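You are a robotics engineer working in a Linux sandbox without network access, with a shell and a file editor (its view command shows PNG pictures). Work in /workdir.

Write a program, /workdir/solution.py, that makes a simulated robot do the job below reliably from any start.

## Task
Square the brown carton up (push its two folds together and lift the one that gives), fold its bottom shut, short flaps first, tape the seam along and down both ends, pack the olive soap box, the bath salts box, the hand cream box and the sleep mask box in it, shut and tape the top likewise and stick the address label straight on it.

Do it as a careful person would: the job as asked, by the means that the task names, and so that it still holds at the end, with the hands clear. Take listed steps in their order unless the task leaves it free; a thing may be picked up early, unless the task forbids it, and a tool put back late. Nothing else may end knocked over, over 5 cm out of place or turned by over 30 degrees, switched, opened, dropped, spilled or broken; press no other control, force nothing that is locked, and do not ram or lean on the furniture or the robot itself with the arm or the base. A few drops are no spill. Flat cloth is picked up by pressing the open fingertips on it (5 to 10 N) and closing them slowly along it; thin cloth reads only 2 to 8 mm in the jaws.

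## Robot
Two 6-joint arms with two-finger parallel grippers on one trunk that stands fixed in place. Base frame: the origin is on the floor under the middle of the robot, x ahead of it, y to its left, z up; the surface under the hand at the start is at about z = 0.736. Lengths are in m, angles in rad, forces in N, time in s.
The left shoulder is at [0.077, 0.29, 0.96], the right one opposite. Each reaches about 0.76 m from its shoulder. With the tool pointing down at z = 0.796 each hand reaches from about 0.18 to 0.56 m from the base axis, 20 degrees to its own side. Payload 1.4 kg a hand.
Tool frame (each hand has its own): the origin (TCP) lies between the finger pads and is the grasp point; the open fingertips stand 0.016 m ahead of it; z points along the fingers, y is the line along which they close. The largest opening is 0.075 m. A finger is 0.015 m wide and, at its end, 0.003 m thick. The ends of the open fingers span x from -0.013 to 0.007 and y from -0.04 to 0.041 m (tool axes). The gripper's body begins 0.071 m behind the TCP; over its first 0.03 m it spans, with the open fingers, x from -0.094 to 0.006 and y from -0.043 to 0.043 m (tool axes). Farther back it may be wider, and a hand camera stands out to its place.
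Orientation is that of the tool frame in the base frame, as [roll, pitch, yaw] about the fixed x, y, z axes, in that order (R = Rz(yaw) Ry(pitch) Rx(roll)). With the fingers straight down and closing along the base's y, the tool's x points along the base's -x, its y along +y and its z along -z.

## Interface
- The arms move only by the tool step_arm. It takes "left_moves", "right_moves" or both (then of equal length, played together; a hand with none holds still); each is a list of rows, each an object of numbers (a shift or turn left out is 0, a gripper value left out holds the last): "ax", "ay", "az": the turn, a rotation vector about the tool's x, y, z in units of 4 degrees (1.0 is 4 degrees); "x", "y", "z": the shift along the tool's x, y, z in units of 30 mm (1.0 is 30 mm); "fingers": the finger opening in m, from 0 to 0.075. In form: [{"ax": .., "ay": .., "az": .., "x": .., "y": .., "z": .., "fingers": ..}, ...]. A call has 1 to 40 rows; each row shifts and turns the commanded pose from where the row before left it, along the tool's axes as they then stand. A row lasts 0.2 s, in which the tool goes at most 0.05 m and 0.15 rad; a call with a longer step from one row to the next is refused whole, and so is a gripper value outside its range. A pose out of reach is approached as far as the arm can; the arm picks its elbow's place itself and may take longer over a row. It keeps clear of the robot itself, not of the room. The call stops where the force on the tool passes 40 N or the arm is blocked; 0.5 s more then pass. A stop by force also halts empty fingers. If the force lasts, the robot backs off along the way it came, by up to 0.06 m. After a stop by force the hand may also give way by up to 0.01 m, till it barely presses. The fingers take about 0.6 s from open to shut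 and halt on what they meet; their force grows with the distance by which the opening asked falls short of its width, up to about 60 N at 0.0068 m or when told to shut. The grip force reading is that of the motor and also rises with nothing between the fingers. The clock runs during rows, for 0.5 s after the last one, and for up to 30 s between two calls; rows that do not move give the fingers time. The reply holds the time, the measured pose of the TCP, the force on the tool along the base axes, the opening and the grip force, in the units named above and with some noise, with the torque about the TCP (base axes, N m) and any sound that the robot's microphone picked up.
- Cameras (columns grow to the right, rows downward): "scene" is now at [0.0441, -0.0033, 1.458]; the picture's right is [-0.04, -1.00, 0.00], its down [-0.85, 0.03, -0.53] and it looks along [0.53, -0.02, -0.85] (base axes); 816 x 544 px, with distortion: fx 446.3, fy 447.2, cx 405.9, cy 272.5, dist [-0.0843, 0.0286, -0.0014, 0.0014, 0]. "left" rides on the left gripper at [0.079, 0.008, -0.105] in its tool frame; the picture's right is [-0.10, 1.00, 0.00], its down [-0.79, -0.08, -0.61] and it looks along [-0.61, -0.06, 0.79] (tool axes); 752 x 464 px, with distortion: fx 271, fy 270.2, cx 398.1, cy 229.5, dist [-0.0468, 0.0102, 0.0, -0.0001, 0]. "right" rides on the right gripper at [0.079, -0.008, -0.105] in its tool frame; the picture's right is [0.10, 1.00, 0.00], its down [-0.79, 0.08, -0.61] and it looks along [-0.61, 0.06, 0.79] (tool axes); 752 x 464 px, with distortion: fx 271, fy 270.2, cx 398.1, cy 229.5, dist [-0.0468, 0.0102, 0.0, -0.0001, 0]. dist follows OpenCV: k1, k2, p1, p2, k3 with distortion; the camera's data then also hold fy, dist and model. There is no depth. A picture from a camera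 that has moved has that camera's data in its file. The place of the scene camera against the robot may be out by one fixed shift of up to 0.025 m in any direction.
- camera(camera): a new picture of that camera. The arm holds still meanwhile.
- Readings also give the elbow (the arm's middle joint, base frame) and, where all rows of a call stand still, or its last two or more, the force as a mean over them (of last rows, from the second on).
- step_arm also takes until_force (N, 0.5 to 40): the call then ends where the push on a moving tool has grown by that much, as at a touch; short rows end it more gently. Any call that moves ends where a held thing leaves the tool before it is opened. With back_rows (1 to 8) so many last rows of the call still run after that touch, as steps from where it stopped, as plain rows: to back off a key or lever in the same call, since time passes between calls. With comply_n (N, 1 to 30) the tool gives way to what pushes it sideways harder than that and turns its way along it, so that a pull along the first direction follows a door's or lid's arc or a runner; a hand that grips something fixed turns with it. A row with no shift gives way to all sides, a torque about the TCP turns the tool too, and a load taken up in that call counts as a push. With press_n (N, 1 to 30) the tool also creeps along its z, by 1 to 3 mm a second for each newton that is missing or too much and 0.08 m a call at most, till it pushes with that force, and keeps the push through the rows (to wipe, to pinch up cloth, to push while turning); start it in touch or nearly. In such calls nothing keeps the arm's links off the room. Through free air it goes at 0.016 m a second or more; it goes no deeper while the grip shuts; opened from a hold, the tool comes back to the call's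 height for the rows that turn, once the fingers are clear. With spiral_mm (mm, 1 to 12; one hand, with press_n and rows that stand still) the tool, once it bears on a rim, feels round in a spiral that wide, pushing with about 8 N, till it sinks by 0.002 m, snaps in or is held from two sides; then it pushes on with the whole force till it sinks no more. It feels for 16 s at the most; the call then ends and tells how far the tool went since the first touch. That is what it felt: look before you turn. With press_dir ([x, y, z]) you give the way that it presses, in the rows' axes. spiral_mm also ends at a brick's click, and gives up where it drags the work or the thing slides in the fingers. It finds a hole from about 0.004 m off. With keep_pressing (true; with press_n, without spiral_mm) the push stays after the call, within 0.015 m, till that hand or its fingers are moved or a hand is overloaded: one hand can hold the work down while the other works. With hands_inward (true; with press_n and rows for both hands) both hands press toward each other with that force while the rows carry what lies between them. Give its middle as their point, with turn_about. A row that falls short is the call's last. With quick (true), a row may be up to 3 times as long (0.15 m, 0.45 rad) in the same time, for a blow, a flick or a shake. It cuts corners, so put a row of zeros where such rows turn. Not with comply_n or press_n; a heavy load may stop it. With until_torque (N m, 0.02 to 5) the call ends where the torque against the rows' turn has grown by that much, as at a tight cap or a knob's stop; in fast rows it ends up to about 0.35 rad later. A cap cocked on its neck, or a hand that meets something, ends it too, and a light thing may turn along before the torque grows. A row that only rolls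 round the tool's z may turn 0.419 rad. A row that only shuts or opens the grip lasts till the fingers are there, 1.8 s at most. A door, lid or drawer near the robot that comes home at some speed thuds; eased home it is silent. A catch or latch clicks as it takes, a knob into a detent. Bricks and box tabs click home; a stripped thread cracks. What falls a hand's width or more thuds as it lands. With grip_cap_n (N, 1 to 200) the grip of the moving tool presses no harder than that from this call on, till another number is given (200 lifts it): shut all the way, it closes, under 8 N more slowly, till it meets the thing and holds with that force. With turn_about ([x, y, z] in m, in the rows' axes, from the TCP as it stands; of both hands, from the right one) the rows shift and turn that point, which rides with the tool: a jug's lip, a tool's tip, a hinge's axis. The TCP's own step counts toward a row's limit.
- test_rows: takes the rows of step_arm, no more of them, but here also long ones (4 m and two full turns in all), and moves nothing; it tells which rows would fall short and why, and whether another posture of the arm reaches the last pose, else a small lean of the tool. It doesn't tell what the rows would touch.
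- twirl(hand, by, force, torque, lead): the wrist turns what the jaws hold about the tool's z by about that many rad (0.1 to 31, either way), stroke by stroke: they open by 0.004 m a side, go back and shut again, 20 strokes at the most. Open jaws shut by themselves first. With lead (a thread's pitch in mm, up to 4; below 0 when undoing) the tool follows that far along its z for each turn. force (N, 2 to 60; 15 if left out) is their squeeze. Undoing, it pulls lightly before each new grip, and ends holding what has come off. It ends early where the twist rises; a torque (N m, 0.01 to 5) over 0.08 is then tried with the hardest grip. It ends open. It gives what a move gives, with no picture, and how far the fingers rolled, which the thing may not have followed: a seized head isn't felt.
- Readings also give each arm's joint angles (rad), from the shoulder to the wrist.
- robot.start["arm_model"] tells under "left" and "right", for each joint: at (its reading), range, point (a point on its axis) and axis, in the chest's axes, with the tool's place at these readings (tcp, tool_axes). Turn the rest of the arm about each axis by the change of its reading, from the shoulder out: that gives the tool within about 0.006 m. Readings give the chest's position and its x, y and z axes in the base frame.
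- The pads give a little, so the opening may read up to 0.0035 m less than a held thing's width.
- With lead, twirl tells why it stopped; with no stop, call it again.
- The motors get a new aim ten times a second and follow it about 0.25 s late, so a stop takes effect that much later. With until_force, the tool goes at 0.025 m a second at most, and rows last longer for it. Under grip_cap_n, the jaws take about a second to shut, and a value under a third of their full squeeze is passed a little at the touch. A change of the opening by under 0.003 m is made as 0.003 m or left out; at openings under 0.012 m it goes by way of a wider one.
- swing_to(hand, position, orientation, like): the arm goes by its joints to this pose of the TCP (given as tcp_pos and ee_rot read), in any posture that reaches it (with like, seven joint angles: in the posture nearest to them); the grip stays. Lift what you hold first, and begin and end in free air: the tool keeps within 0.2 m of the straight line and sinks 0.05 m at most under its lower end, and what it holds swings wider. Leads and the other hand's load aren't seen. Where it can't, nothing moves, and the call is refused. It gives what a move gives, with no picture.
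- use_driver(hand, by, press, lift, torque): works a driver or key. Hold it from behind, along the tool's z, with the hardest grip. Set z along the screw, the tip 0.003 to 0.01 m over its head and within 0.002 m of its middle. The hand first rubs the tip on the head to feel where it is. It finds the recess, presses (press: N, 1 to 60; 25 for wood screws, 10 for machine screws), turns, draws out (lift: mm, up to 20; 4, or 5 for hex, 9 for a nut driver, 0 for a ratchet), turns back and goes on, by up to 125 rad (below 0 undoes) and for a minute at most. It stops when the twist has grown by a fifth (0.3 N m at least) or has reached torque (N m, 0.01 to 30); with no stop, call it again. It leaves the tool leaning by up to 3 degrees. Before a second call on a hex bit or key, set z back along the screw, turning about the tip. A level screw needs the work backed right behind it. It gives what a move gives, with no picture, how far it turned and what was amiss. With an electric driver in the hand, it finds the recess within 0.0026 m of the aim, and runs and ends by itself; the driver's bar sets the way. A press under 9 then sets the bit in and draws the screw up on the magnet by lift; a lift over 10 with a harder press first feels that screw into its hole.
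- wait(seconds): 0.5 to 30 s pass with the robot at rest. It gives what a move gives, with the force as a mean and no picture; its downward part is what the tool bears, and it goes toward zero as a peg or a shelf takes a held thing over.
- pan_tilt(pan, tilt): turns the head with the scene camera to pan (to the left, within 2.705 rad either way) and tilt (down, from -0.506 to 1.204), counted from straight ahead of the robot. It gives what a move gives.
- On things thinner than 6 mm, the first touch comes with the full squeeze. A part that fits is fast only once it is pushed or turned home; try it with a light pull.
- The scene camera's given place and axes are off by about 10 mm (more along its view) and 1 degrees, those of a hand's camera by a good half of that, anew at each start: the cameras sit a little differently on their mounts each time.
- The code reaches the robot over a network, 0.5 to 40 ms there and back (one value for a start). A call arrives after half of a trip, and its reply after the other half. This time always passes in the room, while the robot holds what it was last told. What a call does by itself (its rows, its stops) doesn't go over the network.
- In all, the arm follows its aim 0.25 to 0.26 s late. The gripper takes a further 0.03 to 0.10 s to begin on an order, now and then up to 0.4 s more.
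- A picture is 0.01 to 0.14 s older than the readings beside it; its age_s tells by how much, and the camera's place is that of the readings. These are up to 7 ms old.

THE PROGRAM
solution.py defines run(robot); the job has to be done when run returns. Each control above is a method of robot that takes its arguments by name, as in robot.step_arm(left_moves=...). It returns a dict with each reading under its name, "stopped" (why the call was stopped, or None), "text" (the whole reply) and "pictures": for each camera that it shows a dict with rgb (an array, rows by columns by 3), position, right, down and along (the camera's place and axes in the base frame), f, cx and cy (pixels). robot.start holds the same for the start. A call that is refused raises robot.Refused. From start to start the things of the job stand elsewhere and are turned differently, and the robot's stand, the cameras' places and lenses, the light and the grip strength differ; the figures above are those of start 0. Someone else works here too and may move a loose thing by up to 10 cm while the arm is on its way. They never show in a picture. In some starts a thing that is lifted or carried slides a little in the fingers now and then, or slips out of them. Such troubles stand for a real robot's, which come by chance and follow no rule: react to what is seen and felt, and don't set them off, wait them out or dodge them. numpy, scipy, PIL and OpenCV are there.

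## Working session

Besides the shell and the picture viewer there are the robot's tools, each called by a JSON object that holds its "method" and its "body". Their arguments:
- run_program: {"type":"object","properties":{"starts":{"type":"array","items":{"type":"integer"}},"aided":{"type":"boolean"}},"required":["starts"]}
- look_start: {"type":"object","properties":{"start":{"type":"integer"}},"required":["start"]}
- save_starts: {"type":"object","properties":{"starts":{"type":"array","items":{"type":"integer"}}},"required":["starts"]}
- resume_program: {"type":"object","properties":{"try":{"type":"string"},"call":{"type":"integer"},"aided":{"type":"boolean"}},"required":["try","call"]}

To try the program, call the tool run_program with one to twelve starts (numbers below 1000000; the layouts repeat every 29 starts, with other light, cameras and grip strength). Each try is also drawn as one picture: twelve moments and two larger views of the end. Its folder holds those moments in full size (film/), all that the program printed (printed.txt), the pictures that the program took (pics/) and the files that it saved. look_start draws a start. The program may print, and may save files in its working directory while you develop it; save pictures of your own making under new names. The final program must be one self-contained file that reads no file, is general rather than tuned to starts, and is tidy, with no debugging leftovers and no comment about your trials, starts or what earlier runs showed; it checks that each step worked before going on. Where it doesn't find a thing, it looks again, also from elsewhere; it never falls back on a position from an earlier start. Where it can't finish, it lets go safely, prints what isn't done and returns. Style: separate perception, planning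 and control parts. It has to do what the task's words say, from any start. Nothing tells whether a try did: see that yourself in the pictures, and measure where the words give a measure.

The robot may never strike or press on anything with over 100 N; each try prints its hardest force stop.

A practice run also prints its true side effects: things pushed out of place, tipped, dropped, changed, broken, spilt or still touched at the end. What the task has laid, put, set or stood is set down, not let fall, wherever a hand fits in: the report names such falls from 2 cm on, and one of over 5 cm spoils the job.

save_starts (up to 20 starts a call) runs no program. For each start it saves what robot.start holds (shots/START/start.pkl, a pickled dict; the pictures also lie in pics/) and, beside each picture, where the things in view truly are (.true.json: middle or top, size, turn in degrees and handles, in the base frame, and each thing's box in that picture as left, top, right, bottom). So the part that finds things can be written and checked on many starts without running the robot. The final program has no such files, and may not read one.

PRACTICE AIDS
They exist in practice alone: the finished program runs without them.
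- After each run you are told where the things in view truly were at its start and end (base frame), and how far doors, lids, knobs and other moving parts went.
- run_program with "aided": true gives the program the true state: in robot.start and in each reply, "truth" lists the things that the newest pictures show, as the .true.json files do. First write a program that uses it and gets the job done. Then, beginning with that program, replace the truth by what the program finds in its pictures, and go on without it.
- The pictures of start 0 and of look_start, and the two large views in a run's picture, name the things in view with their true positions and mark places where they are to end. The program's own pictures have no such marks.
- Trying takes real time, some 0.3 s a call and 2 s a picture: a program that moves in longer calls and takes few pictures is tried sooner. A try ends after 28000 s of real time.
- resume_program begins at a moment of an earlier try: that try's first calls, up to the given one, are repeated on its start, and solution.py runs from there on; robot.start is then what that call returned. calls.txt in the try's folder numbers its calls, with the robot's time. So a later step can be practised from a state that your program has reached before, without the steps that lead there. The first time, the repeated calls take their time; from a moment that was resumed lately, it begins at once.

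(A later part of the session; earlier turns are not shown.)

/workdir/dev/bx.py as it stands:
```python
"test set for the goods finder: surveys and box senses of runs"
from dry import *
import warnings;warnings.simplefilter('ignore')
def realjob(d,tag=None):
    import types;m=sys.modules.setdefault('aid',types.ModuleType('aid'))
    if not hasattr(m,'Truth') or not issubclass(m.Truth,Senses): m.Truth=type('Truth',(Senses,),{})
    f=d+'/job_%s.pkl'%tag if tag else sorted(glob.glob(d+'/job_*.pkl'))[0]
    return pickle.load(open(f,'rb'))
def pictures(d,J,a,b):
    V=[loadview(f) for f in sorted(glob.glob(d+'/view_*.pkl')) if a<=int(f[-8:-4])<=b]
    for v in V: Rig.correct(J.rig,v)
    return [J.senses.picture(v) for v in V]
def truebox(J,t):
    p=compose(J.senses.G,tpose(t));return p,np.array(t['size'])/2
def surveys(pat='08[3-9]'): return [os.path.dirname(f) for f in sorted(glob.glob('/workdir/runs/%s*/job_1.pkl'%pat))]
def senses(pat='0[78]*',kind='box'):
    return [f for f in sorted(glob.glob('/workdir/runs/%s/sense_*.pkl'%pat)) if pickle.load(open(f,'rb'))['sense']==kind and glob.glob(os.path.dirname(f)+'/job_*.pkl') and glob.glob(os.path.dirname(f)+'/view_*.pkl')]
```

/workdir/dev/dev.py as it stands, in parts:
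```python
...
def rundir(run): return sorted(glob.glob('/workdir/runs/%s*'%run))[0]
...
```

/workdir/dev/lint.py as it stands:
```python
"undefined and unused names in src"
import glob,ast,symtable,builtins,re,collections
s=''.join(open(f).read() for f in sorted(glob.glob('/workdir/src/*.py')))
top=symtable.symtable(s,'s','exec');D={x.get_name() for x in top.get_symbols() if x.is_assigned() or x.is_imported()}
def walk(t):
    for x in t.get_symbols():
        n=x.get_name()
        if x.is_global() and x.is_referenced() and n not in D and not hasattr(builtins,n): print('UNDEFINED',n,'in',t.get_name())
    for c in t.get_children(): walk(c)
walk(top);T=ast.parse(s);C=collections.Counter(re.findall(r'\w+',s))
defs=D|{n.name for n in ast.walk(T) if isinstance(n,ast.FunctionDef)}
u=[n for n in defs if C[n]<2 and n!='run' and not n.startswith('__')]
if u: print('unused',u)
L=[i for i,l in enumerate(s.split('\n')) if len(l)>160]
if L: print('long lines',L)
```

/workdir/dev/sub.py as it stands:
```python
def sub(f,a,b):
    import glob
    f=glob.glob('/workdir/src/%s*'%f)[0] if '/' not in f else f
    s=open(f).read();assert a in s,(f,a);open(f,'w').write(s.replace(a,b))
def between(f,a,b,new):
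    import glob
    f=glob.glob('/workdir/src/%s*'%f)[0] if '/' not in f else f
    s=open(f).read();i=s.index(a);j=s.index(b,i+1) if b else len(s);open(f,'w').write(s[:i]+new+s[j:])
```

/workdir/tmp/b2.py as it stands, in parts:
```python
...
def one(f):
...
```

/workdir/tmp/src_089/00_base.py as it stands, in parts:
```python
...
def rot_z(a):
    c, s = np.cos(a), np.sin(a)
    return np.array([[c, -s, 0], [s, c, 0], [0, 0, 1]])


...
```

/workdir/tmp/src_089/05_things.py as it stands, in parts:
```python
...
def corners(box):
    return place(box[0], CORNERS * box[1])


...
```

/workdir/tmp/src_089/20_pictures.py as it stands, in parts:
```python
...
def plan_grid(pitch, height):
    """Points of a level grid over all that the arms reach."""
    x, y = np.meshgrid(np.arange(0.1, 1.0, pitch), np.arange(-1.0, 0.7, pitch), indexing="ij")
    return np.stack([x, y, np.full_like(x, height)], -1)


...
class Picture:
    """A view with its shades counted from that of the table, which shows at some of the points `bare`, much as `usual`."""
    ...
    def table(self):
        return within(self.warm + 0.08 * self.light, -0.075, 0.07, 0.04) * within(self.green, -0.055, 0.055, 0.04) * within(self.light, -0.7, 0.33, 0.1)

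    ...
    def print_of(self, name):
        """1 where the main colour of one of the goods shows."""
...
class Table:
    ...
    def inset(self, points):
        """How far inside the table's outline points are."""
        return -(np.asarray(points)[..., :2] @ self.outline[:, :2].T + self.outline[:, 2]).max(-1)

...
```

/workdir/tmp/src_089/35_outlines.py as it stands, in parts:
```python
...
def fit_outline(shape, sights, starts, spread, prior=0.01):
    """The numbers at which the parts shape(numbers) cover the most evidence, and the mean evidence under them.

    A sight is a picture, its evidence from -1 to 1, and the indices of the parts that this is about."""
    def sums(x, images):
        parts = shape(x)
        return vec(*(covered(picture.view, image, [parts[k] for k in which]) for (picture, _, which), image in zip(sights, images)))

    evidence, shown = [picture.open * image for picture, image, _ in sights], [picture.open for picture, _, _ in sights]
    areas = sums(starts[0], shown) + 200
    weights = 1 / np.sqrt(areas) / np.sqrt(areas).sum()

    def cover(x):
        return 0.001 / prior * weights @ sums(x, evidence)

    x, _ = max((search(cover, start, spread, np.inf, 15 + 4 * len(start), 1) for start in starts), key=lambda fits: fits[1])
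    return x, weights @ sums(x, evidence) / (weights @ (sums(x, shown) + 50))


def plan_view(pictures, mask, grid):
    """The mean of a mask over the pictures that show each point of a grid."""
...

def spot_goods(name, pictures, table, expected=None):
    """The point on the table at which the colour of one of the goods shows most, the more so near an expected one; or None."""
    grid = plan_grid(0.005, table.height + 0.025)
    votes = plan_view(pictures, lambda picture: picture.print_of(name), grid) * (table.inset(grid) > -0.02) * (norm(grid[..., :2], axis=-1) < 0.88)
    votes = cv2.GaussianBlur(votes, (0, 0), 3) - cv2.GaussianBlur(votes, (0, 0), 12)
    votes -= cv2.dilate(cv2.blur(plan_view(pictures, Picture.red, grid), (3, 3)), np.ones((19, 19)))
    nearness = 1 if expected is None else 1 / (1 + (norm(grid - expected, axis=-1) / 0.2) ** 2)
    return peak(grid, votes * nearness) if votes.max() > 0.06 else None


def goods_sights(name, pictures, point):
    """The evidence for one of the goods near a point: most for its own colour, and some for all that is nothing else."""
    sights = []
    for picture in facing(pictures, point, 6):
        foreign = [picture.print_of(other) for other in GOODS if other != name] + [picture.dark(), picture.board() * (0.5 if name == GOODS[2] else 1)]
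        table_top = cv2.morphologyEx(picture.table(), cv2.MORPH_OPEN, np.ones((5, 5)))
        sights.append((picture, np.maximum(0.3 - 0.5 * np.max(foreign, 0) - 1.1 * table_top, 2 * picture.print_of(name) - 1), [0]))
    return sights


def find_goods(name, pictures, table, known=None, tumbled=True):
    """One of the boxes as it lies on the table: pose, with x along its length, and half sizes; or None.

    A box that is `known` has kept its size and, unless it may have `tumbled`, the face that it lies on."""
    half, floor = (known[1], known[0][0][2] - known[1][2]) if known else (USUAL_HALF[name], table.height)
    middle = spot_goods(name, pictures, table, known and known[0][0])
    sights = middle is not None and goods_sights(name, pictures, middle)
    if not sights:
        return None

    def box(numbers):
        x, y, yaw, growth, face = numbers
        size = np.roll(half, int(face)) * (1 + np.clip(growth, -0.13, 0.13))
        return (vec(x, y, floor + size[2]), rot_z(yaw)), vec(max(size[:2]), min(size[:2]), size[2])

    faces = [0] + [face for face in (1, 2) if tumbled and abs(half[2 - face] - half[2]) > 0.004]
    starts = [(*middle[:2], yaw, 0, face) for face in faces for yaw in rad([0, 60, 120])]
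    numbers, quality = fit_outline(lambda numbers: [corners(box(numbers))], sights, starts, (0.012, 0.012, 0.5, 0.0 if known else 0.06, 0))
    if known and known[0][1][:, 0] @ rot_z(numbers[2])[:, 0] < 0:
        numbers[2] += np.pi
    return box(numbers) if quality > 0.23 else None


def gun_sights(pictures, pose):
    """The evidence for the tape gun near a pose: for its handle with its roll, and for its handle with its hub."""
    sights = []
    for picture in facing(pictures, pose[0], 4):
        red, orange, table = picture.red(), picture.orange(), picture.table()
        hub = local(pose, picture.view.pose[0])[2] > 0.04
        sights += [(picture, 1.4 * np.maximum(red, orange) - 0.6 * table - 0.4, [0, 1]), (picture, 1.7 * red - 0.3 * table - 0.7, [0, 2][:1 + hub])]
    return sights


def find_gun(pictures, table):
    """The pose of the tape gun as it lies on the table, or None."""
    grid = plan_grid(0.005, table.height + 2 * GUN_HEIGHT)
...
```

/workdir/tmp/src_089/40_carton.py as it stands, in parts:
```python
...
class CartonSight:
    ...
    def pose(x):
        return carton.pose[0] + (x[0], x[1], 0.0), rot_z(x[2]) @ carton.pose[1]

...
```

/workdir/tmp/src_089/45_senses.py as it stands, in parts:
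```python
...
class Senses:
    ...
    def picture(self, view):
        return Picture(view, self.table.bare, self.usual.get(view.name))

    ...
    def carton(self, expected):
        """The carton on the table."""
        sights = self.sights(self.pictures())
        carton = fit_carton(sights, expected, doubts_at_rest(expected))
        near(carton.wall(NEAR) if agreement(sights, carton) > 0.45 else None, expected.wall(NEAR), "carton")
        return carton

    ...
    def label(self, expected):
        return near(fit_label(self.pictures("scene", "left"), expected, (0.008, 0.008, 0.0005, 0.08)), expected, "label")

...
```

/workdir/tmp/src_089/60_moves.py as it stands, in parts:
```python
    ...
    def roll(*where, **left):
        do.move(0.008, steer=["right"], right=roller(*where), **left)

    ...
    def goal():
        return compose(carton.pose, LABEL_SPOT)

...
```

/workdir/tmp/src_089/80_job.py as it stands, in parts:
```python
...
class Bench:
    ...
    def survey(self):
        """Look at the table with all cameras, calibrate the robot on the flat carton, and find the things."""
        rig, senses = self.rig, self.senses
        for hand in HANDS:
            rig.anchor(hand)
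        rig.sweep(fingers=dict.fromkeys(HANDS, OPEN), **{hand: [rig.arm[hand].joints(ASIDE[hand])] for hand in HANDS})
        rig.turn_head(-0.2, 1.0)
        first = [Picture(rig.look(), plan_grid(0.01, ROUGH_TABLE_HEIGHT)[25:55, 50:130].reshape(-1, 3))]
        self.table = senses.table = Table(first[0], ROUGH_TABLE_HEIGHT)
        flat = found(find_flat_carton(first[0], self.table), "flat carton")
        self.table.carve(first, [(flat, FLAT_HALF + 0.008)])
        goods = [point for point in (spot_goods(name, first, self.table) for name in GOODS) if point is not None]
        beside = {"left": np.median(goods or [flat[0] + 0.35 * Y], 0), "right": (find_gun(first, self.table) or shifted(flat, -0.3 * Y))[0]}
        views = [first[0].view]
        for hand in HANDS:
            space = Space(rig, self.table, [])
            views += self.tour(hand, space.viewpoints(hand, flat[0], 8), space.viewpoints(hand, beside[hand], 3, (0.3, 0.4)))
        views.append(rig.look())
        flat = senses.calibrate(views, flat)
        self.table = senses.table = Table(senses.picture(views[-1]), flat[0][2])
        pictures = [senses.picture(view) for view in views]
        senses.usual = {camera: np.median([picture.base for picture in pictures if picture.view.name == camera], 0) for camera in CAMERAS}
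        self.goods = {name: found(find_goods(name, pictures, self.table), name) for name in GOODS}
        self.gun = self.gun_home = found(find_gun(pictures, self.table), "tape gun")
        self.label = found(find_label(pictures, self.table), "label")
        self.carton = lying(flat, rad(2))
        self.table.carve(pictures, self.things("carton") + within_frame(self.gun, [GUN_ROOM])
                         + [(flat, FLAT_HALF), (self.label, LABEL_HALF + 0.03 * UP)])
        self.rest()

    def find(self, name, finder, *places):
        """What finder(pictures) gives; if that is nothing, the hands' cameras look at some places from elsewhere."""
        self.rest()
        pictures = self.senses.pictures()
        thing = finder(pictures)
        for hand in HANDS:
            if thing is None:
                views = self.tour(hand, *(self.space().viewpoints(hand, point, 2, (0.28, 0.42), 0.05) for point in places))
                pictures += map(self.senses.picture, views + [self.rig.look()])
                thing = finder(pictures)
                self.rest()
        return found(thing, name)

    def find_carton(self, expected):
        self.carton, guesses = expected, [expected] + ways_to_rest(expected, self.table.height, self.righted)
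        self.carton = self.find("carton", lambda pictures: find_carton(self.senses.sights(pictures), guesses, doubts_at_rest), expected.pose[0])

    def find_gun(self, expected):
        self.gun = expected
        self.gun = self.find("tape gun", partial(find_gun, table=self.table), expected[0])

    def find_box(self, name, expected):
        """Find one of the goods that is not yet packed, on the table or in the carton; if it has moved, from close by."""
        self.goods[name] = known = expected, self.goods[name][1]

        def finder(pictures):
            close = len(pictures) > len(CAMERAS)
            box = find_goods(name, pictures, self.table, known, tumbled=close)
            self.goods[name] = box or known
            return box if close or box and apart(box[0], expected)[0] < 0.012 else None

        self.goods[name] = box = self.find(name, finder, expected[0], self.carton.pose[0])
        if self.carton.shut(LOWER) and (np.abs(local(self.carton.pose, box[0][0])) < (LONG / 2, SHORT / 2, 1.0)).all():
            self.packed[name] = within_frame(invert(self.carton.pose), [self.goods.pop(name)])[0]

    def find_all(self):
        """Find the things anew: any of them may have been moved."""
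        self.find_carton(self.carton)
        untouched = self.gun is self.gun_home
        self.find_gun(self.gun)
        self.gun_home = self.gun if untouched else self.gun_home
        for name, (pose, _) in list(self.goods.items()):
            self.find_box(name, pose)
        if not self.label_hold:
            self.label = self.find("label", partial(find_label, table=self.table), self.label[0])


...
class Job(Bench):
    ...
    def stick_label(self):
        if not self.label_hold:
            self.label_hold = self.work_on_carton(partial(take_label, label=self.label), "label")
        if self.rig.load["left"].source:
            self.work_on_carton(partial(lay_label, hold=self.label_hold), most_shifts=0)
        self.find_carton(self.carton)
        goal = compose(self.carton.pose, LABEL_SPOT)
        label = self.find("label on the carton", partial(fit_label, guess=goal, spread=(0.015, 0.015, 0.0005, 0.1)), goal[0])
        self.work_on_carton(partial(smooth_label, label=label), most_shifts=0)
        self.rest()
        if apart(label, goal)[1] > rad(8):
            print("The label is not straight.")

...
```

```bash
cd /workdir && dev/tr.sh 089_start54 228 310 | cut -c1-110 | grep -v "rest:\|tour:"; dev/tr.sh 089_start56 484 500 | cut -c1-70; rm -f tmp/m0.png; python3 dev/v.py 089_start56 -k 500-531 -s "[-14:]" 2>/dev/null || python3 dev/v.py 089_start56 -k 505-531 -c 4 -z 0.75; cat src/20_pictures.py | sed -n 1,95p
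```

```text
#228 find carton d[-3 -2 -1] r[-1 0 -1] th88 up[41 88 44 87] lo[0 0 0 0] ERR d[-1 -1 -4] r[-1 0 0] th0 up[2 -1
#229 take_gun:362 r[0 -4 -5] P[0 0 1] w60.5 C[422 -168 870] y-55 th88 [0 0 42 88 0 0 0 0]
#230 take_gun:362 r[0 2 -2] P[0 0 2] w60.5 C[422 -168 870] y-55 th88 [0 0 42 88 0 0 0 0]
#231 take_gun:362 r[-1 0 2] P[0 0 0] w60.5 C[422 -168 870] y-55 th88 [0 0 42 88 0 0 0 0]
#233 gun d[-3 -3 0] r[0 0 0] ERR d[-7 -3 0] r[0 0 -1]
#234 take_gun:365 r[0 -4 3] P[1 0 0] w60.5 C[422 -168 870] y-56 th90 [0 0 42 88 0 0 0 0]
#235 take_gun:365 r[-1 3 -4] P[0 0 2] w60.5 C[422 -168 870] y-56 th90 [0 0 42 88 0 0 0 0]
#236 take_gun:365 r[2 1 4] P[0 0 1] w60.5 C[422 -168 870] y-56 th90 [0 0 42 88 0 0 0 0]
#237 take_gun:366 r[2 1 4] P[0 0 0] w21.8 C[422 -168 870] y-56 th90 [0 0 42 88 0 0 0 0]
#238 tape:395 r[4 3 3] P[-1 -1 1] w21.8 C[422 -168 870] y-56 th90 [0 0 42 88 0 0 0 0]
#239 run_tape:416 r[-6 1 -7] P[1 1 1] w21.8 C[422 -168 870] y-55 th88 [39 88 42 88 0 0 1 0]
#240 run_tape:416 r[0 0 -2] P[0 0 1] w21.8 C[422 -168 870] y-55 th88 [39 88 42 88 0 0 1 0]
#241 run_tape:416 r[1 2 0] P[0 0 1] w21.8 C[422 -168 870] y-55 th88 [39 88 42 88 0 0 1 0]
#244 gun_grip d[1 0 0] r[0 0 0] ERR d[3 -2 -3] r[0 -2 0]
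#245 run_tape:421 l[-1 -1 -1] P[0 0 0] w74.5 C[422 -168 870] y-55 th88 [39 88 42 88 0 0 0 0]
#247 carton d[2 1 3] r[1 0 1] th88 up[39 88 42 86] lo[0 0 0 0] ERR d[1 0 -1] r[0 0 0] th-0 up[0 -1 -1 -2] lo[0
#248 run_tape:425 l[-3 1 -3] P[0 -1 -5] w74.9 C[422 -168 870] y-55 th88 [56 89 57 89 0 0 0 0]
#249 run_tape:426 l[-5 2 7] P[2 -3 -15] w34.3 C[422 -168 870] y-55 th88 [90 90 90 90 0 0 0 0]
#251 carton d[2 -1 3] r[1 1 0] th88 up[89 90 89 90] lo[0 0 0 0] ERR d[1 -2 0] r[0 1 0] th-0 up[-1 0 -1 0] lo[0
#252 run_tape:430 r[2 -1 2] P[0 0 1] w21.8 C[422 -168 870] y-55 th88 [90 90 90 90 0 0 0 0]
#253 run_tape:430 r[2 0 4] P[0 0 0] w21.8 C[422 -168 870] y-55 th88 [90 90 90 90 0 0 0 0]
#254 run_tape:430 r[-2 1 -4] P[0 0 0] w21.8 C[422 -168 870] y-55 th88 [90 90 90 90 0 0 0 0]
#255 run_tape:431 l[-5 2 7] P[4 -6 -15] w34.3 r[-5 2 -3] P[-2 5 0] w21.8 C[422 -168 870] y-55 th88 [90 90 90 9
#256 run_tape:432 r[-4 4 -3] P[-2 4 1] w21.8 C[422 -168 870] y-55 th88 [90 90 90 90 0 0 0 0]
#257 run_tape:434 r[-1 1 -3] P[-2 4 1] w21.8 C[422 -168 870] y-55 th88 [90 90 90 90 0 0 0 0]
#258 run_tape:435 l[-3 4 6] P[2 -3 -15] w34.3 r[1 4 1] P[-1 -1 1] w21.8 C[422 -168 870] y-55 th88 [90 90 90 90
#259 run_tape:437 r[2 0 4] P[0 0 0] w21.8 C[422 -168 870] y-55 th88 [90 90 90 90 0 0 0 0]
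#260 run_tape:437 r[0 -1 1] P[0 0 0] w21.8 C[422 -168 870] y-55 th88 [90 90 90 90 0 0 0 0]
#261 run_tape:438 r[4 0 5] P[0 0 -8] w21.8 C[422 -168 870] y-55 th88 [90 90 90 90 0 0 0 0]
#262 run_tape:439 r[7 -10 5] P[0 1 -7] w21.8 C[422 -168 870] y-55 th88 [90 90 90 90 0 0 0 0]
#263 run_tape:441 l[-1 -1 0] P[0 0 0] w34.7 C[421 -166 870] y-55 th88 [90 90 90 90 0 0 0 0]
#264 run_tape:444 l[2 0 -3] P[0 0 0] w0.0 C[421 -166 870] y-55 th88 [90 90 90 90 0 0 0 0]
#265 run_tape:444 l[0 0 4] P[0 -1 0] w0.0 C[421 -166 870] y-55 th88 [90 90 90 90 0 0 0 0]
#266 run_tape:444 l[-1 1 2] P[0 0 0] w0.0 C[421 -166 870] y-55 th88 [90 90 90 90 0 0 0 0]
#267 run_tape:446 r[-1 -1 4] P[-1 0 -7] w21.8 C[421 -166 870] y-55 th88 [90 90 90 90 0 0 0 0]
#268 run_tape:446 r[-2 -2 4] P[-2 -1 -6] w21.8 C[421 -166 870] y-55 th88 [90 90 90 90 0 0 0 0]
#269 run_tape:446 r[-2 -1 4] P[-2 0 -6] w21.8 C[421 -166 870] y-55 th88 [90 90 90 90 0 0 0 0]
#270 run_tape:447 l[-1 0 0] P[0 0 -12] w0.0 C[421 -166 870] y-55 th88 [90 90 90 90 0 0 0 0]
#271 run_tape:448 r[-3 0 3] P[0 1 -7] w21.8 C[421 -167 870] y-55 th88 [90 90 90 90 0 0 0 0]
#272 run_tape:449 r[-2 -1 0] P[0 0 0] w21.8 C[421 -167 870] y-55 th88 [90 90 90 90 0 0 0 0]
#273 run_tape:450 r[-7 4 -8] P[1 0 0] w21.8 C[421 -167 870] y-55 th88 [90 90 90 90 0 0 0 0]
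#274 run_tape:451 r[-2 3 -2] P[2 0 0] w21.8 C[421 -167 870] y-55 th88 [90 90 90 90 0 0 0 0]
#275 run_tape:453 l[-4 0 -1] P[-2 3 -12] w0.0 r[0 -3 3] P[5 -3 -1] w21.8 C[421 -167 870] y-55 th88 [90 90 90 9
#276 run_tape:453 l[-4 0 -1] P[-2 3 -12] w0.0 r[4 1 1] P[4 -4 -2] w21.8 C[421 -167 870] y-55 th88 [90 90 90 90
#277 run_tape:453 l[-4 0 -1] P[-2 3 -12] w0.0 r[3 0 1] P[4 -4 -2] w21.8 C[421 -167 870] y-55 th88 [90 90 90 90
#278 run_tape:453 l[-4 0 -1] P[-2 3 -12] w0.0 r[-1 -2 -1] P[4 -4 -1] w21.8 C[421 -167 870] y-55 th88 [90 90 90
#279 run_tape:453 l[-4 0 -1] P[-2 3 -12] w0.0 r[2 2 5] P[5 -3 -3] w21.8 C[421 -167 870] y-55 th88 [90 90 90 90
#280 run_tape:454 l[-3 0 0] P[0 0 -10] w0.0 r[-4 -3 -5] P[3 0 -2] w21.8 C[421 -167 870] y-55 th88 [90 90 90 90
#281 run_tape:455 l[-3 0 -2] P[0 0 0] w0.0 C[421 -167 870] y-55 th88 [90 90 90 90 1 0 0 0]
#282 run_tape:456 l[-1 1 2] P[1 -1 0] w0.0 C[421 -167 870] y-55 th88 [90 90 90 90 1 0 0 0]
#283 tape:397 r[56 135 158] P[-15 -17 0] w0.0 C[420 -166 870] y-55 th90 [90 90 0 90 1 0 0 0]
#285 perform:157 l[-1 0 -1] P[0 0 0] w0.0 r[4 3 24] P[0 0 -2] w0.0 C[420 -166 870] y-55 th90 [90 90 0 90 1 0 0
#286 back_off:721 r[0 0 4] P[1 0 -1] w0.0 C[420 -166 871] y-55 th90 [90 90 0 90 0 0 0 0]
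#291 find carton d[-1 -1 0] r[0 0 1] th88 up[76 92 61 89] lo[0 0 0 0] ERR d[-1 -1 -4] r[-1 0 0] th1 up[-14 2 -
#294 find gun d[185 -79 0] r[0 0 10] ERR d[-2 3 0] r[0 0 0]
#297 find box d[0 0 0] r[0 0 -2] ERR d[-1 -1 -1] r[0 0 0]
#300 find box d[1 -1 0] r[0 0 -2] ERR d[0 0 0] r[0 0 0]
#303 find box d[-1 1 0] r[0 0 -3] ERR d[-2 1 -1] r[0 0 1]
#306 find box d[3 -1 0] r[0 0 1] ERR d[2 -2 -1] r[0 0 1]
#309 find label d[0 3 -2] r[0 0 -1] ERR d[0 2 -2] r[0 0 -1]
#484 pick_box:566 l[-1 0 0] P[1 1 -3] w60.0 C[371 -239 786] y-98 th89 
#486 box d[7 -1 0] r[0 0 -2] ERR d[3 0 -1] r[0 0 -1]
#487 pick_box:570 l[0 0 2] P[1 1 -4] w60.0 C[371 -239 786] y-98 th89 [
#488 pick_box:570 l[-1 0 0] P[1 1 -3] w60.0 C[371 -239 786] y-98 th89 
#489 pick_box:571 l[0 0 0] P[1 1 -4] w60.0 C[371 -239 786] y-98 th89 [
#490 pick_box:572 l[0 0 -1] P[1 1 -4] w35.8 C[371 -239 786] y-98 th89 
#491 pick_box:574 l[1 0 0] P[1 1 -5] w35.8 C[371 -239 786] y-98 th89 [
#492 put_box:585 l[-1 0 1] P[0 0 -1] w35.8 C[370 -239 786] y-98 th89 [
#493 put_box:588 l[-1 -2 2] P[0 0 -1] w35.8 C[370 -239 786] y-98 th89 
#494 put_box:588 l[1 3 -1] P[0 0 -1] w0.0 C[370 -239 786] y-98 th89 [9
#496 put_box:592 l[-2 2 -4] P[1 0 0] w0.0 C[370 -239 786] y-98 th89 [9
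#497 perform:157 l[-1 1 0] P[0 0 0] w0.0 r[-1 3 0] P[0 -1 0] w0.0 C[37
#498 back_off:721 l[0 0 -1] P[0 0 1] w0.0 C[370 -239 786] y-98 th89 [9
#499 rest:37 l[0 0 -5] P[-2 1 1] w0.0 C[370 -239 786] y-98 th89 [90 90
#500 rest:37 r[-1 3 -2] P[1 -1 0] w0.0 C[370 -239 786] y-98 th89 [90 9


# ======================================================================================
# Perception: colours, the table and what stands on it
# ======================================================================================

def sample(image, pixels):
    """An image's values at pixels of any shape."""
    flat = np.clip(np.reshape(pixels, (-1, 2)), -10, 1e4).astype(np.float32)
    padded = np.zeros((len(flat) // 256 * 256 + 256, 2), np.float32)
    padded[:len(flat)] = flat
    values = cv2.remap(image, padded.reshape(-1, 256, 2), None, cv2.INTER_LINEAR, borderValue=0)
    return values.reshape((-1,) + image.shape[2:])[:len(flat)].reshape(np.shape(pixels)[:-1] + image.shape[2:])


def log_colours(view, blur=0.7):
    return np.log(cv2.GaussianBlur(view.rgb.astype(np.float32), (0, 0), blur) + 6)


def shades(view, blur=0.9):
    """Brightness, warmth and greenness of each pixel, on a log scale, so that a colour cast only shifts them."""
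    return log_colours(view, blur) @ np.float32([(1 / 3, 1, -0.5), (1 / 3, 0, 1), (1 / 3, -1, -0.5)])


def within(values, low, high, soft):
    """1 between two bounds and 0 outside, with slopes that wide."""
    return np.clip(np.minimum(values - low, high - values) / soft + 0.5, 0, 1).astype(np.float32)


def coarse_rays(view):
    """The rays through every fourth pixel of a picture."""
    rows, columns = view.rgb.shape[:2]
    rays = view.rays(np.stack(np.meshgrid(np.arange(1.5, columns, 4), np.arange(1.5, rows, 4)), -1))
    return rays / norm(rays, axis=-1, keepdims=True)


def unhidden(view):
    """1 where a picture shows the room and not the arms."""
    rays = coarse_rays(view)
    mask = np.ones(rays.shape[:2], np.float32)
    for hand, (centres, radii) in view.balls.items():
        first = len(hand_balls(0)) if hand == view.name else 0
        to = centres[first:] - view.pose[0]
        mask *= (rays @ to.T < np.sqrt(np.maximum(np.sum(to ** 2, 1) - (radii[first:] + 0.006) ** 2, 0))).all(-1)
    mask = cv2.resize(mask, view.rgb.shape[1::-1], interpolation=cv2.INTER_NEAREST)
    if view.name != "scene":
        pose, width = view.hands[view.name], view.widths[view.name]
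        body = [(x, y, z) for x in (-0.09, 0.004) for y in (-0.05, 0.05) for z in (-0.09, -0.066)]
        parts = [body] + [[(x, s * (width / 2 + y), z) for x, y, z in (
            (0.012, -0.005, 0.022), (0.012, 0.011, 0.022), (0.0, 0.042, -0.06), (0.0, -0.005, -0.07),
            (-0.08, -0.005, -0.07), (-0.015, -0.005, 0.016))] for s in (-1, 1)]
        for part in parts:
            corners = np.clip(view.project(place(pose, part)), -2000, 2000).astype(np.int32)
            cv2.fillConvexPoly(mask, cv2.convexHull(corners), 0)
    mask[:3] = mask[-3:] = mask[:, :3] = mask[:, -3:] = 0
    return mask


def plan_grid(pitch, height):
    """Points of a level grid over all that the arms reach."""
    x, y = np.meshgrid(np.arange(0.1, 1.0, pitch), np.arange(-1.0, 0.7, pitch), indexing="ij")
    return np.stack([x, y, np.full_like(x, height)], -1)


def coolest_common(values):
    """Of some shades, the coolest that is common: that of the table top."""
    bins = np.arange(-1.5, 1.5, 0.02)
    counts = ndimage.gaussian_filter1d(np.histogram(values[:, 1], bins)[0].astype(float), 2)
    peaks = (counts == ndimage.maximum_filter1d(counts, 5)) & (counts > 0.25 * counts.max())
    return np.median(values[np.abs(values[:, 1] - bins[peaks.argmax()]) < 0.1], 0)


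class Picture:
    """A view with its shades counted from that of the table, which shows at some of the points `bare`, much as `usual`."""

    def __init__(self, view, bare, usual=None):
        self.view, self.open, plain = view, unhidden(view), shades(view)
        pixels = view.project(bare)
        values = sample(plain, pixels)[sample(self.open, pixels) > 0.99]
        values = values if usual is None else values[(np.abs(values - usual) < (0.3, 0.07, 0.04)).all(1)]
        self.base = coolest_common(values) if len(values) > 40 else np.zeros(3) if usual is None else usual
        self.light, self.warm, self.green = np.moveaxis(plain - np.float32(self.base), -1, 0).copy()

    def table(self):
        return within(self.warm + 0.08 * self.light, -0.075, 0.07, 0.04) * within(self.green, -0.055, 0.055, 0.04) * within(self.light, -0.7, 0.33, 0.1)

    def board(self):
        return within(self.warm, 0.42, 2.0, 0.2) * within(self.green, -0.15, 0.25, 0.1)

    def white(self):
        return within(self.warm, 0.1, 0.4, 0.05) * within(self.green, -0.09, 0.09, 0.04) * within(self.light, 0.1, 3.0, 0.2)

    def dark(self):
        return within(self.warm, 0.05, 0.25, 0.04) * within(self.green, -0.09, 0.09, 0.04) * within(self.light, -3.0, -0.3, 0.15)
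```

View /workdir/tmp/m0.png

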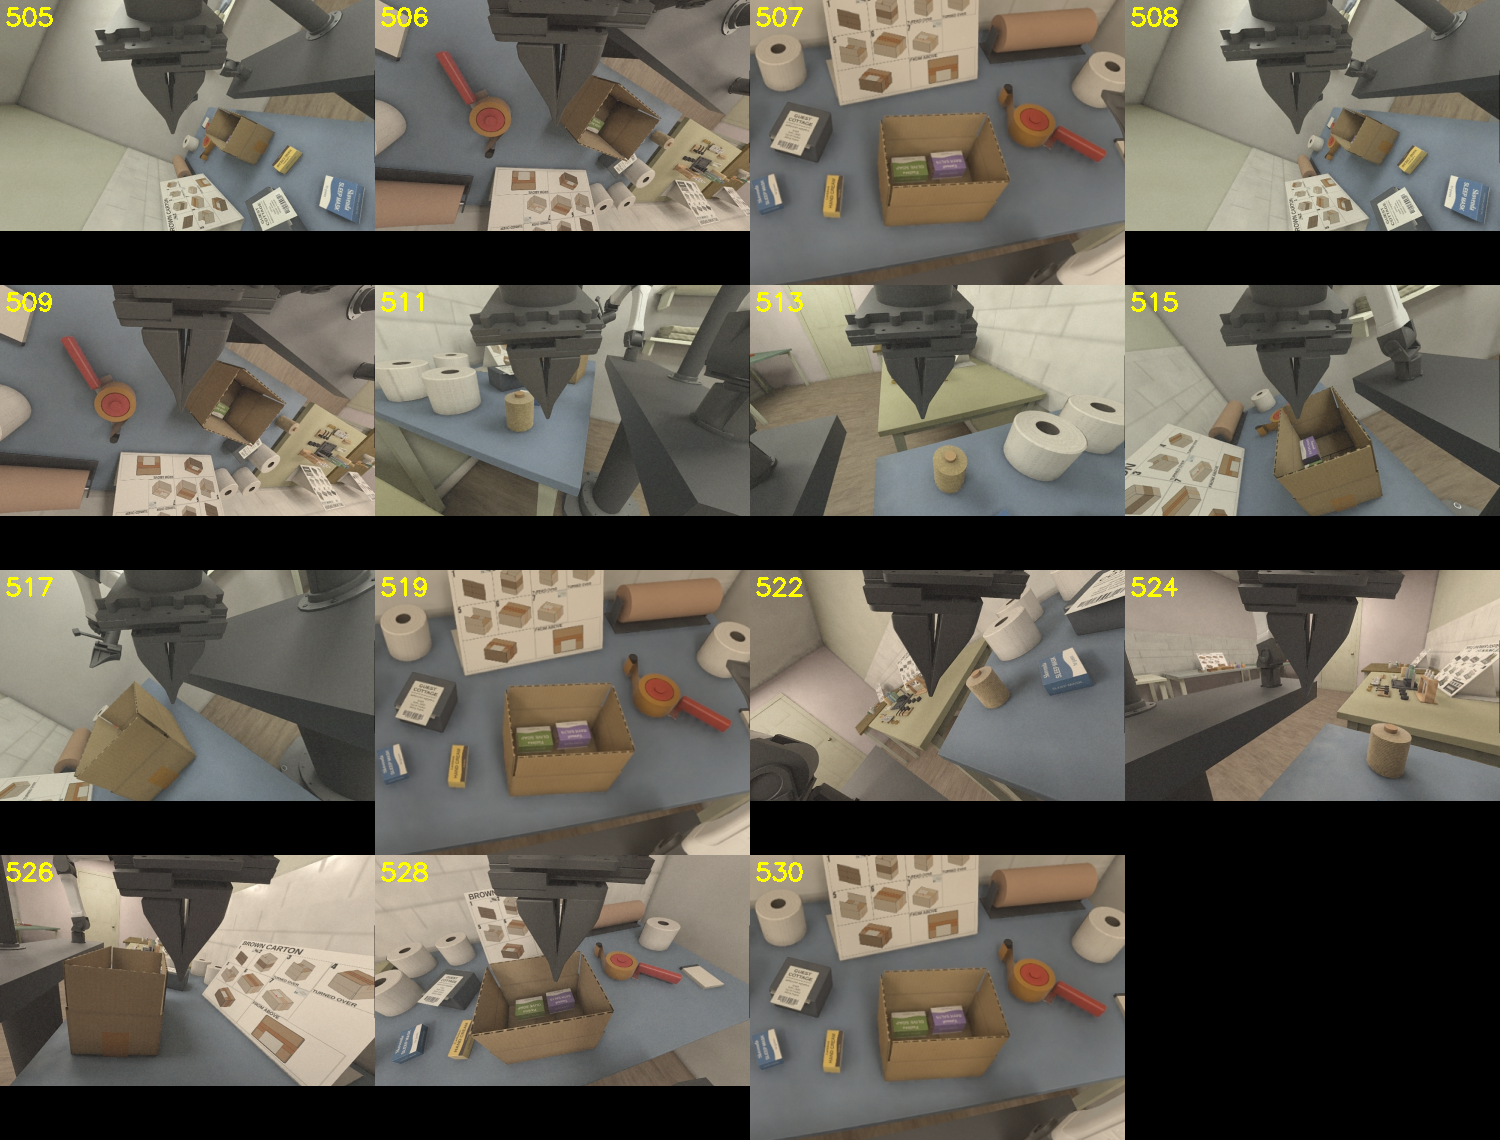

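```bash
cd /workdir && sed -n 95,160p src/20_pictures.py; cat > tmp/b4.py <<'E'
import sys;sys.path.insert(0,'/workdir/dev')
from bx import *
d=rundir('089_start56');J=realjob(d,'c481')[0];n=GOODS[2];k=J.goods[n]
for b in(509,519,530):
    P=pictures(d,J,507,b)
    print(k[0][0],spot_goods(n,P,J.table,k[0][0]),spot_goods(n,P,J.table),find_goods(n,P,J.table,k))
E
python3 tmp/b4.py; cat tmp/b1.py tmp/b2.py
```

```text
    def red(self):
        return within(self.warm, 0.5, 4.0, 0.2) * within(self.green, -2.0, -0.15, 0.1)

    def orange(self):
        return within(self.warm, 0.88, 4.0, 0.15) * within(self.green, -0.15, 2.0, 0.1)

    def print_of(self, name):
        """1 where the main colour of one of the goods shows."""
        warm, green = self.warm, self.green
        margins = ((green - 0.12, green - 0.33 * warm - 0.02),
                   (-0.11 - green, 0.3 - warm, -green + 0.5 * warm - 0.05),
                   (green + 0.25 * warm + 0.2 * np.clip(self.light, 0, 0.3) - 0.335, green - 0.41 * warm + 0.27, 0.33 * warm - green),
                   (-0.1 - warm, green - 0.5 * warm + 0.03))[GOODS.index(name)]
        return within(np.min(margins, 0), 0.0, 9.0, 0.03)


class Table:
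    """The table top's height and outline, and the room that is taken by whatever stands on it."""

    CELL, LEVELS = 0.01, 30

    def __init__(self, picture, height):
        self.height, self.cells = height, plan_grid(self.CELL, height)
        seen = sample(picture.table() * picture.open, picture.view.project(self.cells)) > 0.5
        labels, _ = ndimage.label(ndimage.binary_opening(seen, np.ones((3, 3))))
        sizes = np.bincount(labels.ravel(), minlength=2)
        sizes[0] = 0
        top = (sizes > max(150, sizes.max() / 8))[labels]
        if not top.any():
            raise Unfinished("the table is not in sight")
        self.bare = self.cells[top]
        self.outline = ConvexHull(self.bare[:, :2]).equations
        self.carve([picture])

    def inset(self, points):
        """How far inside the table's outline points are."""
        return -(np.asarray(points)[..., :2] @ self.outline[:, :2].T + self.outline[:, 2]).max(-1)

    def carve(self, pictures, known=()):
        """Find the room taken by things other than the known boxes.

        Wherever a camera sees through to the table or to a low known thing nothing is, and nothing floats above that."""
        behind = np.maximum.accumulate(self.inset(self.cells) > 0.03, 0)
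        for pose, half in known:
            behind &= (np.abs(local(pose, self.cells)) - half)[..., :2].max(-1) > 0.015
        points = self.cells[behind][:, None] + np.outer(np.arange(self.LEVELS) + 0.8, self.CELL * UP)
        empty = np.zeros(points.shape[:2], bool)
        for picture in pictures:
            clear, low = np.float32(picture.table() > 0.5), 0 * picture.open
            for pose, half in known:
                if half[2] < 0.025 and local(picture.view.pose, corners((pose, half)))[:, 2].min() > 0.03:
                    cv2.fillConvexPoly(low, cv2.convexHull(np.int32(picture.view.project(corners((pose, half + 0.006))))), 1)
            pixels = picture.view.project(points)
            empty |= sample(cv2.erode(clear * picture.open, np.ones((5, 5))), pixels) > 0.5
            empty[:, 7:] |= sample(cv2.erode((clear + low) * picture.open, np.ones((5, 5))), pixels[:, 7:]) > 0.5
        self.heights = np.zeros(behind.shape, int)
        self.heights[behind] = np.minimum.accumulate(~empty, 1).sum(1)
        self.heights = ndimage.grey_opening(self.heights, (2, 2))
        air = np.arange(self.LEVELS + 12) >= self.heights[..., None]
        self.distances = (ndimage.distance_transform_edt(air) - ndimage.distance_transform_edt(~air) - air) * self.CELL

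    def clearance(self, points):
        """How far points are from the unknown things."""
        return ndimage.map_coordinates(self.distances, ((points - self.cells[0, 0]) / self.CELL - 0.8 * UP).T, order=1, mode="nearest")
[0.2973 0.3054 0.7496] [0.4    0.27   0.7586] [ 0.385  -0.01    0.7586] None
[0.2973 0.3054 0.7496] [0.4    0.275  0.7586] [ 0.38   -0.01    0.7586] None
[0.2973 0.3054 0.7496] [0.4    0.275  0.7586] [ 0.38   -0.01    0.7586] None
import sys;sys.path.insert(0,'/workdir/dev')
from bx import *
from data import pics,gauge
Q=[];fo=sol.fit_outline
def f2(*a,**k): r=fo(*a,**k);Q.append(r[1]);return r
sol.fit_outline=f2
def one(s):
    if isinstance(s,str): J,n,T=realjob(s,1);P=pictures(s,J,0,n);G=J.senses.G;tb=J.table
    else: rig,f,P,T,tb=pics(s);G=gauge(f,T)
    o=[]
    for n in GOODS:
        b=find_goods(n,P,tb);t=compose(G,tpose(T[n]))
        if b is None: print(s,n,'NONE',Q[-1:]);continue
        e=[norm((b[0][0]-t[0])[:2])*1000,abs(deg(wrap(heading(b[0][1][:,0])-heading(t[1][:,0]),np.pi))),*(2000*b[1]-1000*np.array(T[n]['size'])),Q[-1]];o.append(e)
        if e[0]>5 or e[1]>5 or np.abs(e[2:5]).max()>4 or e[5]<.45: print(str(s)[-11:],n,np.round(e,1))
    return o
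A=np.array(sum(pmap(one,surveys('083')+surveys('084_start3[56]')+list(range(29))),[]))
print(np.round(np.percentile(A,(1,50,99),0),2))
import sys;sys.path.insert(0,'/workdir/dev')
from bx import *
Q=[];fo=sol.fit_outline
def f2(*a,**k): r=fo(*a,**k);Q.append(r[1]);return r
sol.fit_outline=f2
def one(f):
    d=os.path.dirname(f);S=pickle.load(open(f,'rb'));J,_,T=realjob(d);n=S['details'][0]
    if S['true'] is None: return []
    J.senses.usual=S['usual'];P=pictures(d,J,*S['views']);half=np.array(T[n]['size'])/2;Q.clear()
    e=(vec(*S['expected'][0][:2],J.table.height+half[2]),S['expected'][1])
    b=find_goods(n,P,J.table,(e,half),len(P)>3);t=S['true']
    if b is None: print(f[14:],n,len(P),'NONE',Q[-1:],'was',S['got'] is not None,flush=True);return []
    e=[norm((b[0][0]-t[0])[:2])*1000,abs(deg(wrap(heading(b[0][1][:,0])-heading(t[1][:,0]),np.pi))),2000*(b[1][2]-half[2]),Q[-1]]
    if e[0]>6 or e[1]>8 or abs(e[2])>4 or e[3]<.3: print(f[14:],n,len(P),np.round(e,2),flush=True)
    return [e]
A=np.array(sum(pmap(one,senses(sys.argv[1])),[]))
print(len(A),np.round(np.percentile(A,(1,50,95),0),2))
```

```bash
cd /workdir && cat > tmp/e.py <<'E'
import sys;sys.path.insert(0,'/workdir/dev')
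from sub import *
between('35','def spot_goods','def goods_sights','''def spot_goods(name, pictures, table):
    """The points on the table at which the colour of one of the goods shows most, the best first."""
    grid = plan_grid(0.005, table.height + 0.025)
    votes = plan_view(pictures, lambda picture: picture.print_of(name), grid) * (table.inset(grid) > -0.02) * (norm(grid[..., :2], axis=-1) < 0.88)
    votes = cv2.GaussianBlur(votes, (0, 0), 3) - cv2.GaussianBlur(votes, (0, 0), 12)
    votes -= cv2.dilate(cv2.blur(plan_view(pictures, Picture.red, grid), (3, 3)), np.ones((19, 19)))
    peaks = (votes == cv2.dilate(votes, np.ones((21, 21)))) & (votes > max(0.06, votes.max() / 3))
    return grid[peaks][np.argsort(-votes[peaks])[:3]]


''')
between('35','    middle = spot_goods(name','def gun_sights','''    faces = [0] + [face for face in (1, 2) if tumbled and abs(half[2 - face] - half[2]) > 0.004]

    def box(numbers):
        x, y, yaw, growth, face = numbers
        size = np.roll(half, int(face)) * (1 + np.clip(growth, -0.13, 0.13))
        return (vec(x, y, floor + size[2]), rot_z(yaw)), vec(max(size[:2]), min(size[:2]), size[2])

    def fit(middle):
        sights, starts = goods_sights(name, pictures, middle), [(*middle[:2], yaw, 0, face) for face in faces for yaw in rad([0, 60, 120])]
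        return fit_outline(lambda numbers: [corners(box(numbers))], sights, starts, (0.012, 0.012, 0.5, 0.0 if known else 0.06, 0))

    numbers, quality = max(map(fit, spot_goods(name, pictures, table)), key=lambda one: one[1], default=(None, 0.0))
    if quality < 0.23:
        return None
    if known and known[0][1][:, 0] @ rot_z(numbers[2])[:, 0] < 0:
        numbers[2] += np.pi
    return box(numbers)


''')
sub('35','''    evidence, shown = [picture.open''','''    if not sights:
        return starts[0], -1.0
    evidence, shown = [picture.open''')
sub('35','''    if not sights:
        return None
''','')
sub('80',"[point for point in (spot_goods(name, first, self.table) for name in GOODS) if point is not None]","[point for name in GOODS for point in spot_goods(name, first, self.table)[:1]]")
sub('80','def find(self, name, finder, *places):','def find(self, name, finder, places):')
sub('80','doubts_at_rest), expected.pose[0])','doubts_at_rest), [expected.pose[0]])')
sub('80','table=self.table), expected[0])','table=self.table), [expected[0]])')
sub('80','table=self.table), self.label[0])','table=self.table), [self.label[0]])')
sub('80','0.0005, 0.1)), goal[0])','0.0005, 0.1)), [goal[0]])')
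sub('80','''self.goods[name][1]

        def finder''','''self.goods[name][1]
        places = [expected[0], self.carton.pose[0]]

        def finder''')
sub('80','''            self.goods[name] = box or known
''','''            self.goods[name] = box or known
            places[0] = self.goods[name][0][0]
''')
sub('80','finder, expected[0], self.carton.pose[0])','finder, places)')
E
python3 tmp/e.py; python3 dev/lint.py; grep -n "spot_goods" dev/*.py; time python3 tmp/b2.py '089_*'; sed -n 120,177p src/40_carton.py
```

```text
089_start46/sense_0376.pkl hand cream box 3 [3.14 0.4  0.   0.25]
089_start46/sense_0505.pkl hand cream box 3 [3.32 0.25 0.   0.25]
089_start46/sense_0534.pkl hand cream box 3 [3.45 0.81 0.   0.26]
089_start46/sense_0601.pkl hand cream box 2 [4.51 1.08 0.   0.17]
089_start52/sense_0310.pkl olive soap box 2 [7.01 1.07 0.   0.72]
089_start52/sense_0403.pkl hand cream box 2 [0.24 0.06 0.   0.22]
089_start52/sense_0424.pkl hand cream box 2 [3.8  0.41 0.   0.25]
089_start55/sense_0364.pkl olive soap box 2 [ 8.44 77.28  0.    0.34]
089_start55/sense_0347.pkl olive soap box 8 [ 1.46 89.78 45.    0.69]
089_start56/sense_0083.pkl hand cream box 2 [2.99 0.19 0.   0.06]
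089_start56/sense_0096.pkl hand cream box 3 [2.29 1.71 0.   0.18]
089_start56/sense_0384.pkl hand cream box 3 [3.56 1.55 0.   0.2 ]
089_start56/sense_0531.pkl hand cream box 13 [1.69 1.01 0.   0.14]
089_start56/sense_0562.pkl hand cream box 13 [1.15 0.36 0.   0.14]
089_start56/sense_0593.pkl hand cream box 13 [1.18 0.07 0.   0.14]
089_start57/sense_0507.pkl sleep mask box 2 [6.15 0.71 0.   0.65]
199 [[0.22 0.02 0.   0.14]
 [1.94 0.56 0.   0.56]
 [4.53 2.51 0.   0.74]]
        sums += weights @ ends, weights.sum()
    return sums[0] / (sums[1] + 1)


def scan_flaps(sights, carton):
    """The carton with each upper flap at the angle, of all at which it can rest, that the sights support best."""
    for wall in SIDES + ENDS:
        now = deg(carton.flaps[UPPER, wall])
        if wall in SIDES or carton.flaps[UPPER, list(SIDES)].max() < 1:
            angles = [now] + [angle for angle in (*range(-21, 60 if wall in SIDES else 85, 7), 90) if abs(angle - now) > 14]
            carton = carton.folded([wall], max(angles, key=lambda angle: support(sights, carton.folded([wall], angle)) + 15 * (angle == now)))
    return carton


def place_carton(sights, carton, spread):
    """The carton shifted and turned on the table to where its rough outline covers the most board."""
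    points = local(carton.pose, np.vstack([corners(panel) for panel in carton.panels()]))
    points, weights = points[ConvexHull(points).vertices], [sight.weight(carton) ** 2 for sight in sights]

    def pose(x):
        return carton.pose[0] + (x[0], x[1], 0.0), rot_z(x[2]) @ carton.pose[1]

    def cover(x):
        return 0.003 * sum(weight * covered(sight.view, sight.evidence, [place(pose(x), points)]) for sight, weight in zip(sights, weights))

    return carton.at(pose(search(cover, np.zeros(3), (spread, spread, 6 * spread), np.inf, 20, 1)[0]))


def find_carton(sights, guesses, doubt):
    """The carton at rest: as the first guess has it if that agrees with the sights, else as the best of them has it; or None."""
    def fitted(carton):
        for _ in range(2):
            carton = fit_carton(sights, carton, doubt(carton))
            scanned = scan_flaps(sights, carton) if carton.stands() else carton
            if np.abs(scanned.flaps - carton.flaps).max() < 0.01:
                return carton
            carton = scanned
        return fit_carton(sights, carton, doubt(carton))

    carton = fitted(guesses[0])
    if agreement(sights, carton) < 0.75:
        carton = max([carton] + [fitted(place_carton(sights, guess, 0.06)) for guess in guesses], key=partial(support, sights))
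    return carton if agreement(sights, carton) > 0.5 else None


def tape_shares(pictures, carton):
    """How much of the right end's strip, of the seam and of the left end's strip is taped; None for what is not in sight."""
    down, along = np.linspace(0.04, 0.015, 6), np.linspace(-0.1, 0.1, 21)
    shares = []
    for normal, line in ((X, [(END, 0.0, z) for z in down]), (UP, [(x, 0.0, TOP) for x in along]), (-X, [(-END, 0.0, z) for z in down])):
        points = place(carton.pose, np.array(line)[:, None] + np.outer((-0.008, 0.008, -0.055, 0.055), Y))
        worths = [unit(local(carton.pose, picture.view.pose[0]) - line[0]) @ normal * sample(picture.open, picture.view.project(points)).min()
                  for picture in pictures]
        best = pictures[np.argmax(worths)]
        colours = sample(np.dstack([best.light / 0.075, best.warm / 0.12, best.green / 0.035]), best.view.project(points))
        unlike = norm(colours[:, :2] - colours[:, 2:].mean(1, keepdims=True), axis=2)
        shares.append(np.mean(unlike > 1) if max(worths) > 0.2 else None)
    return shares
real	0m47.515s
user	1m28.313s
sys	0m3.035s
```

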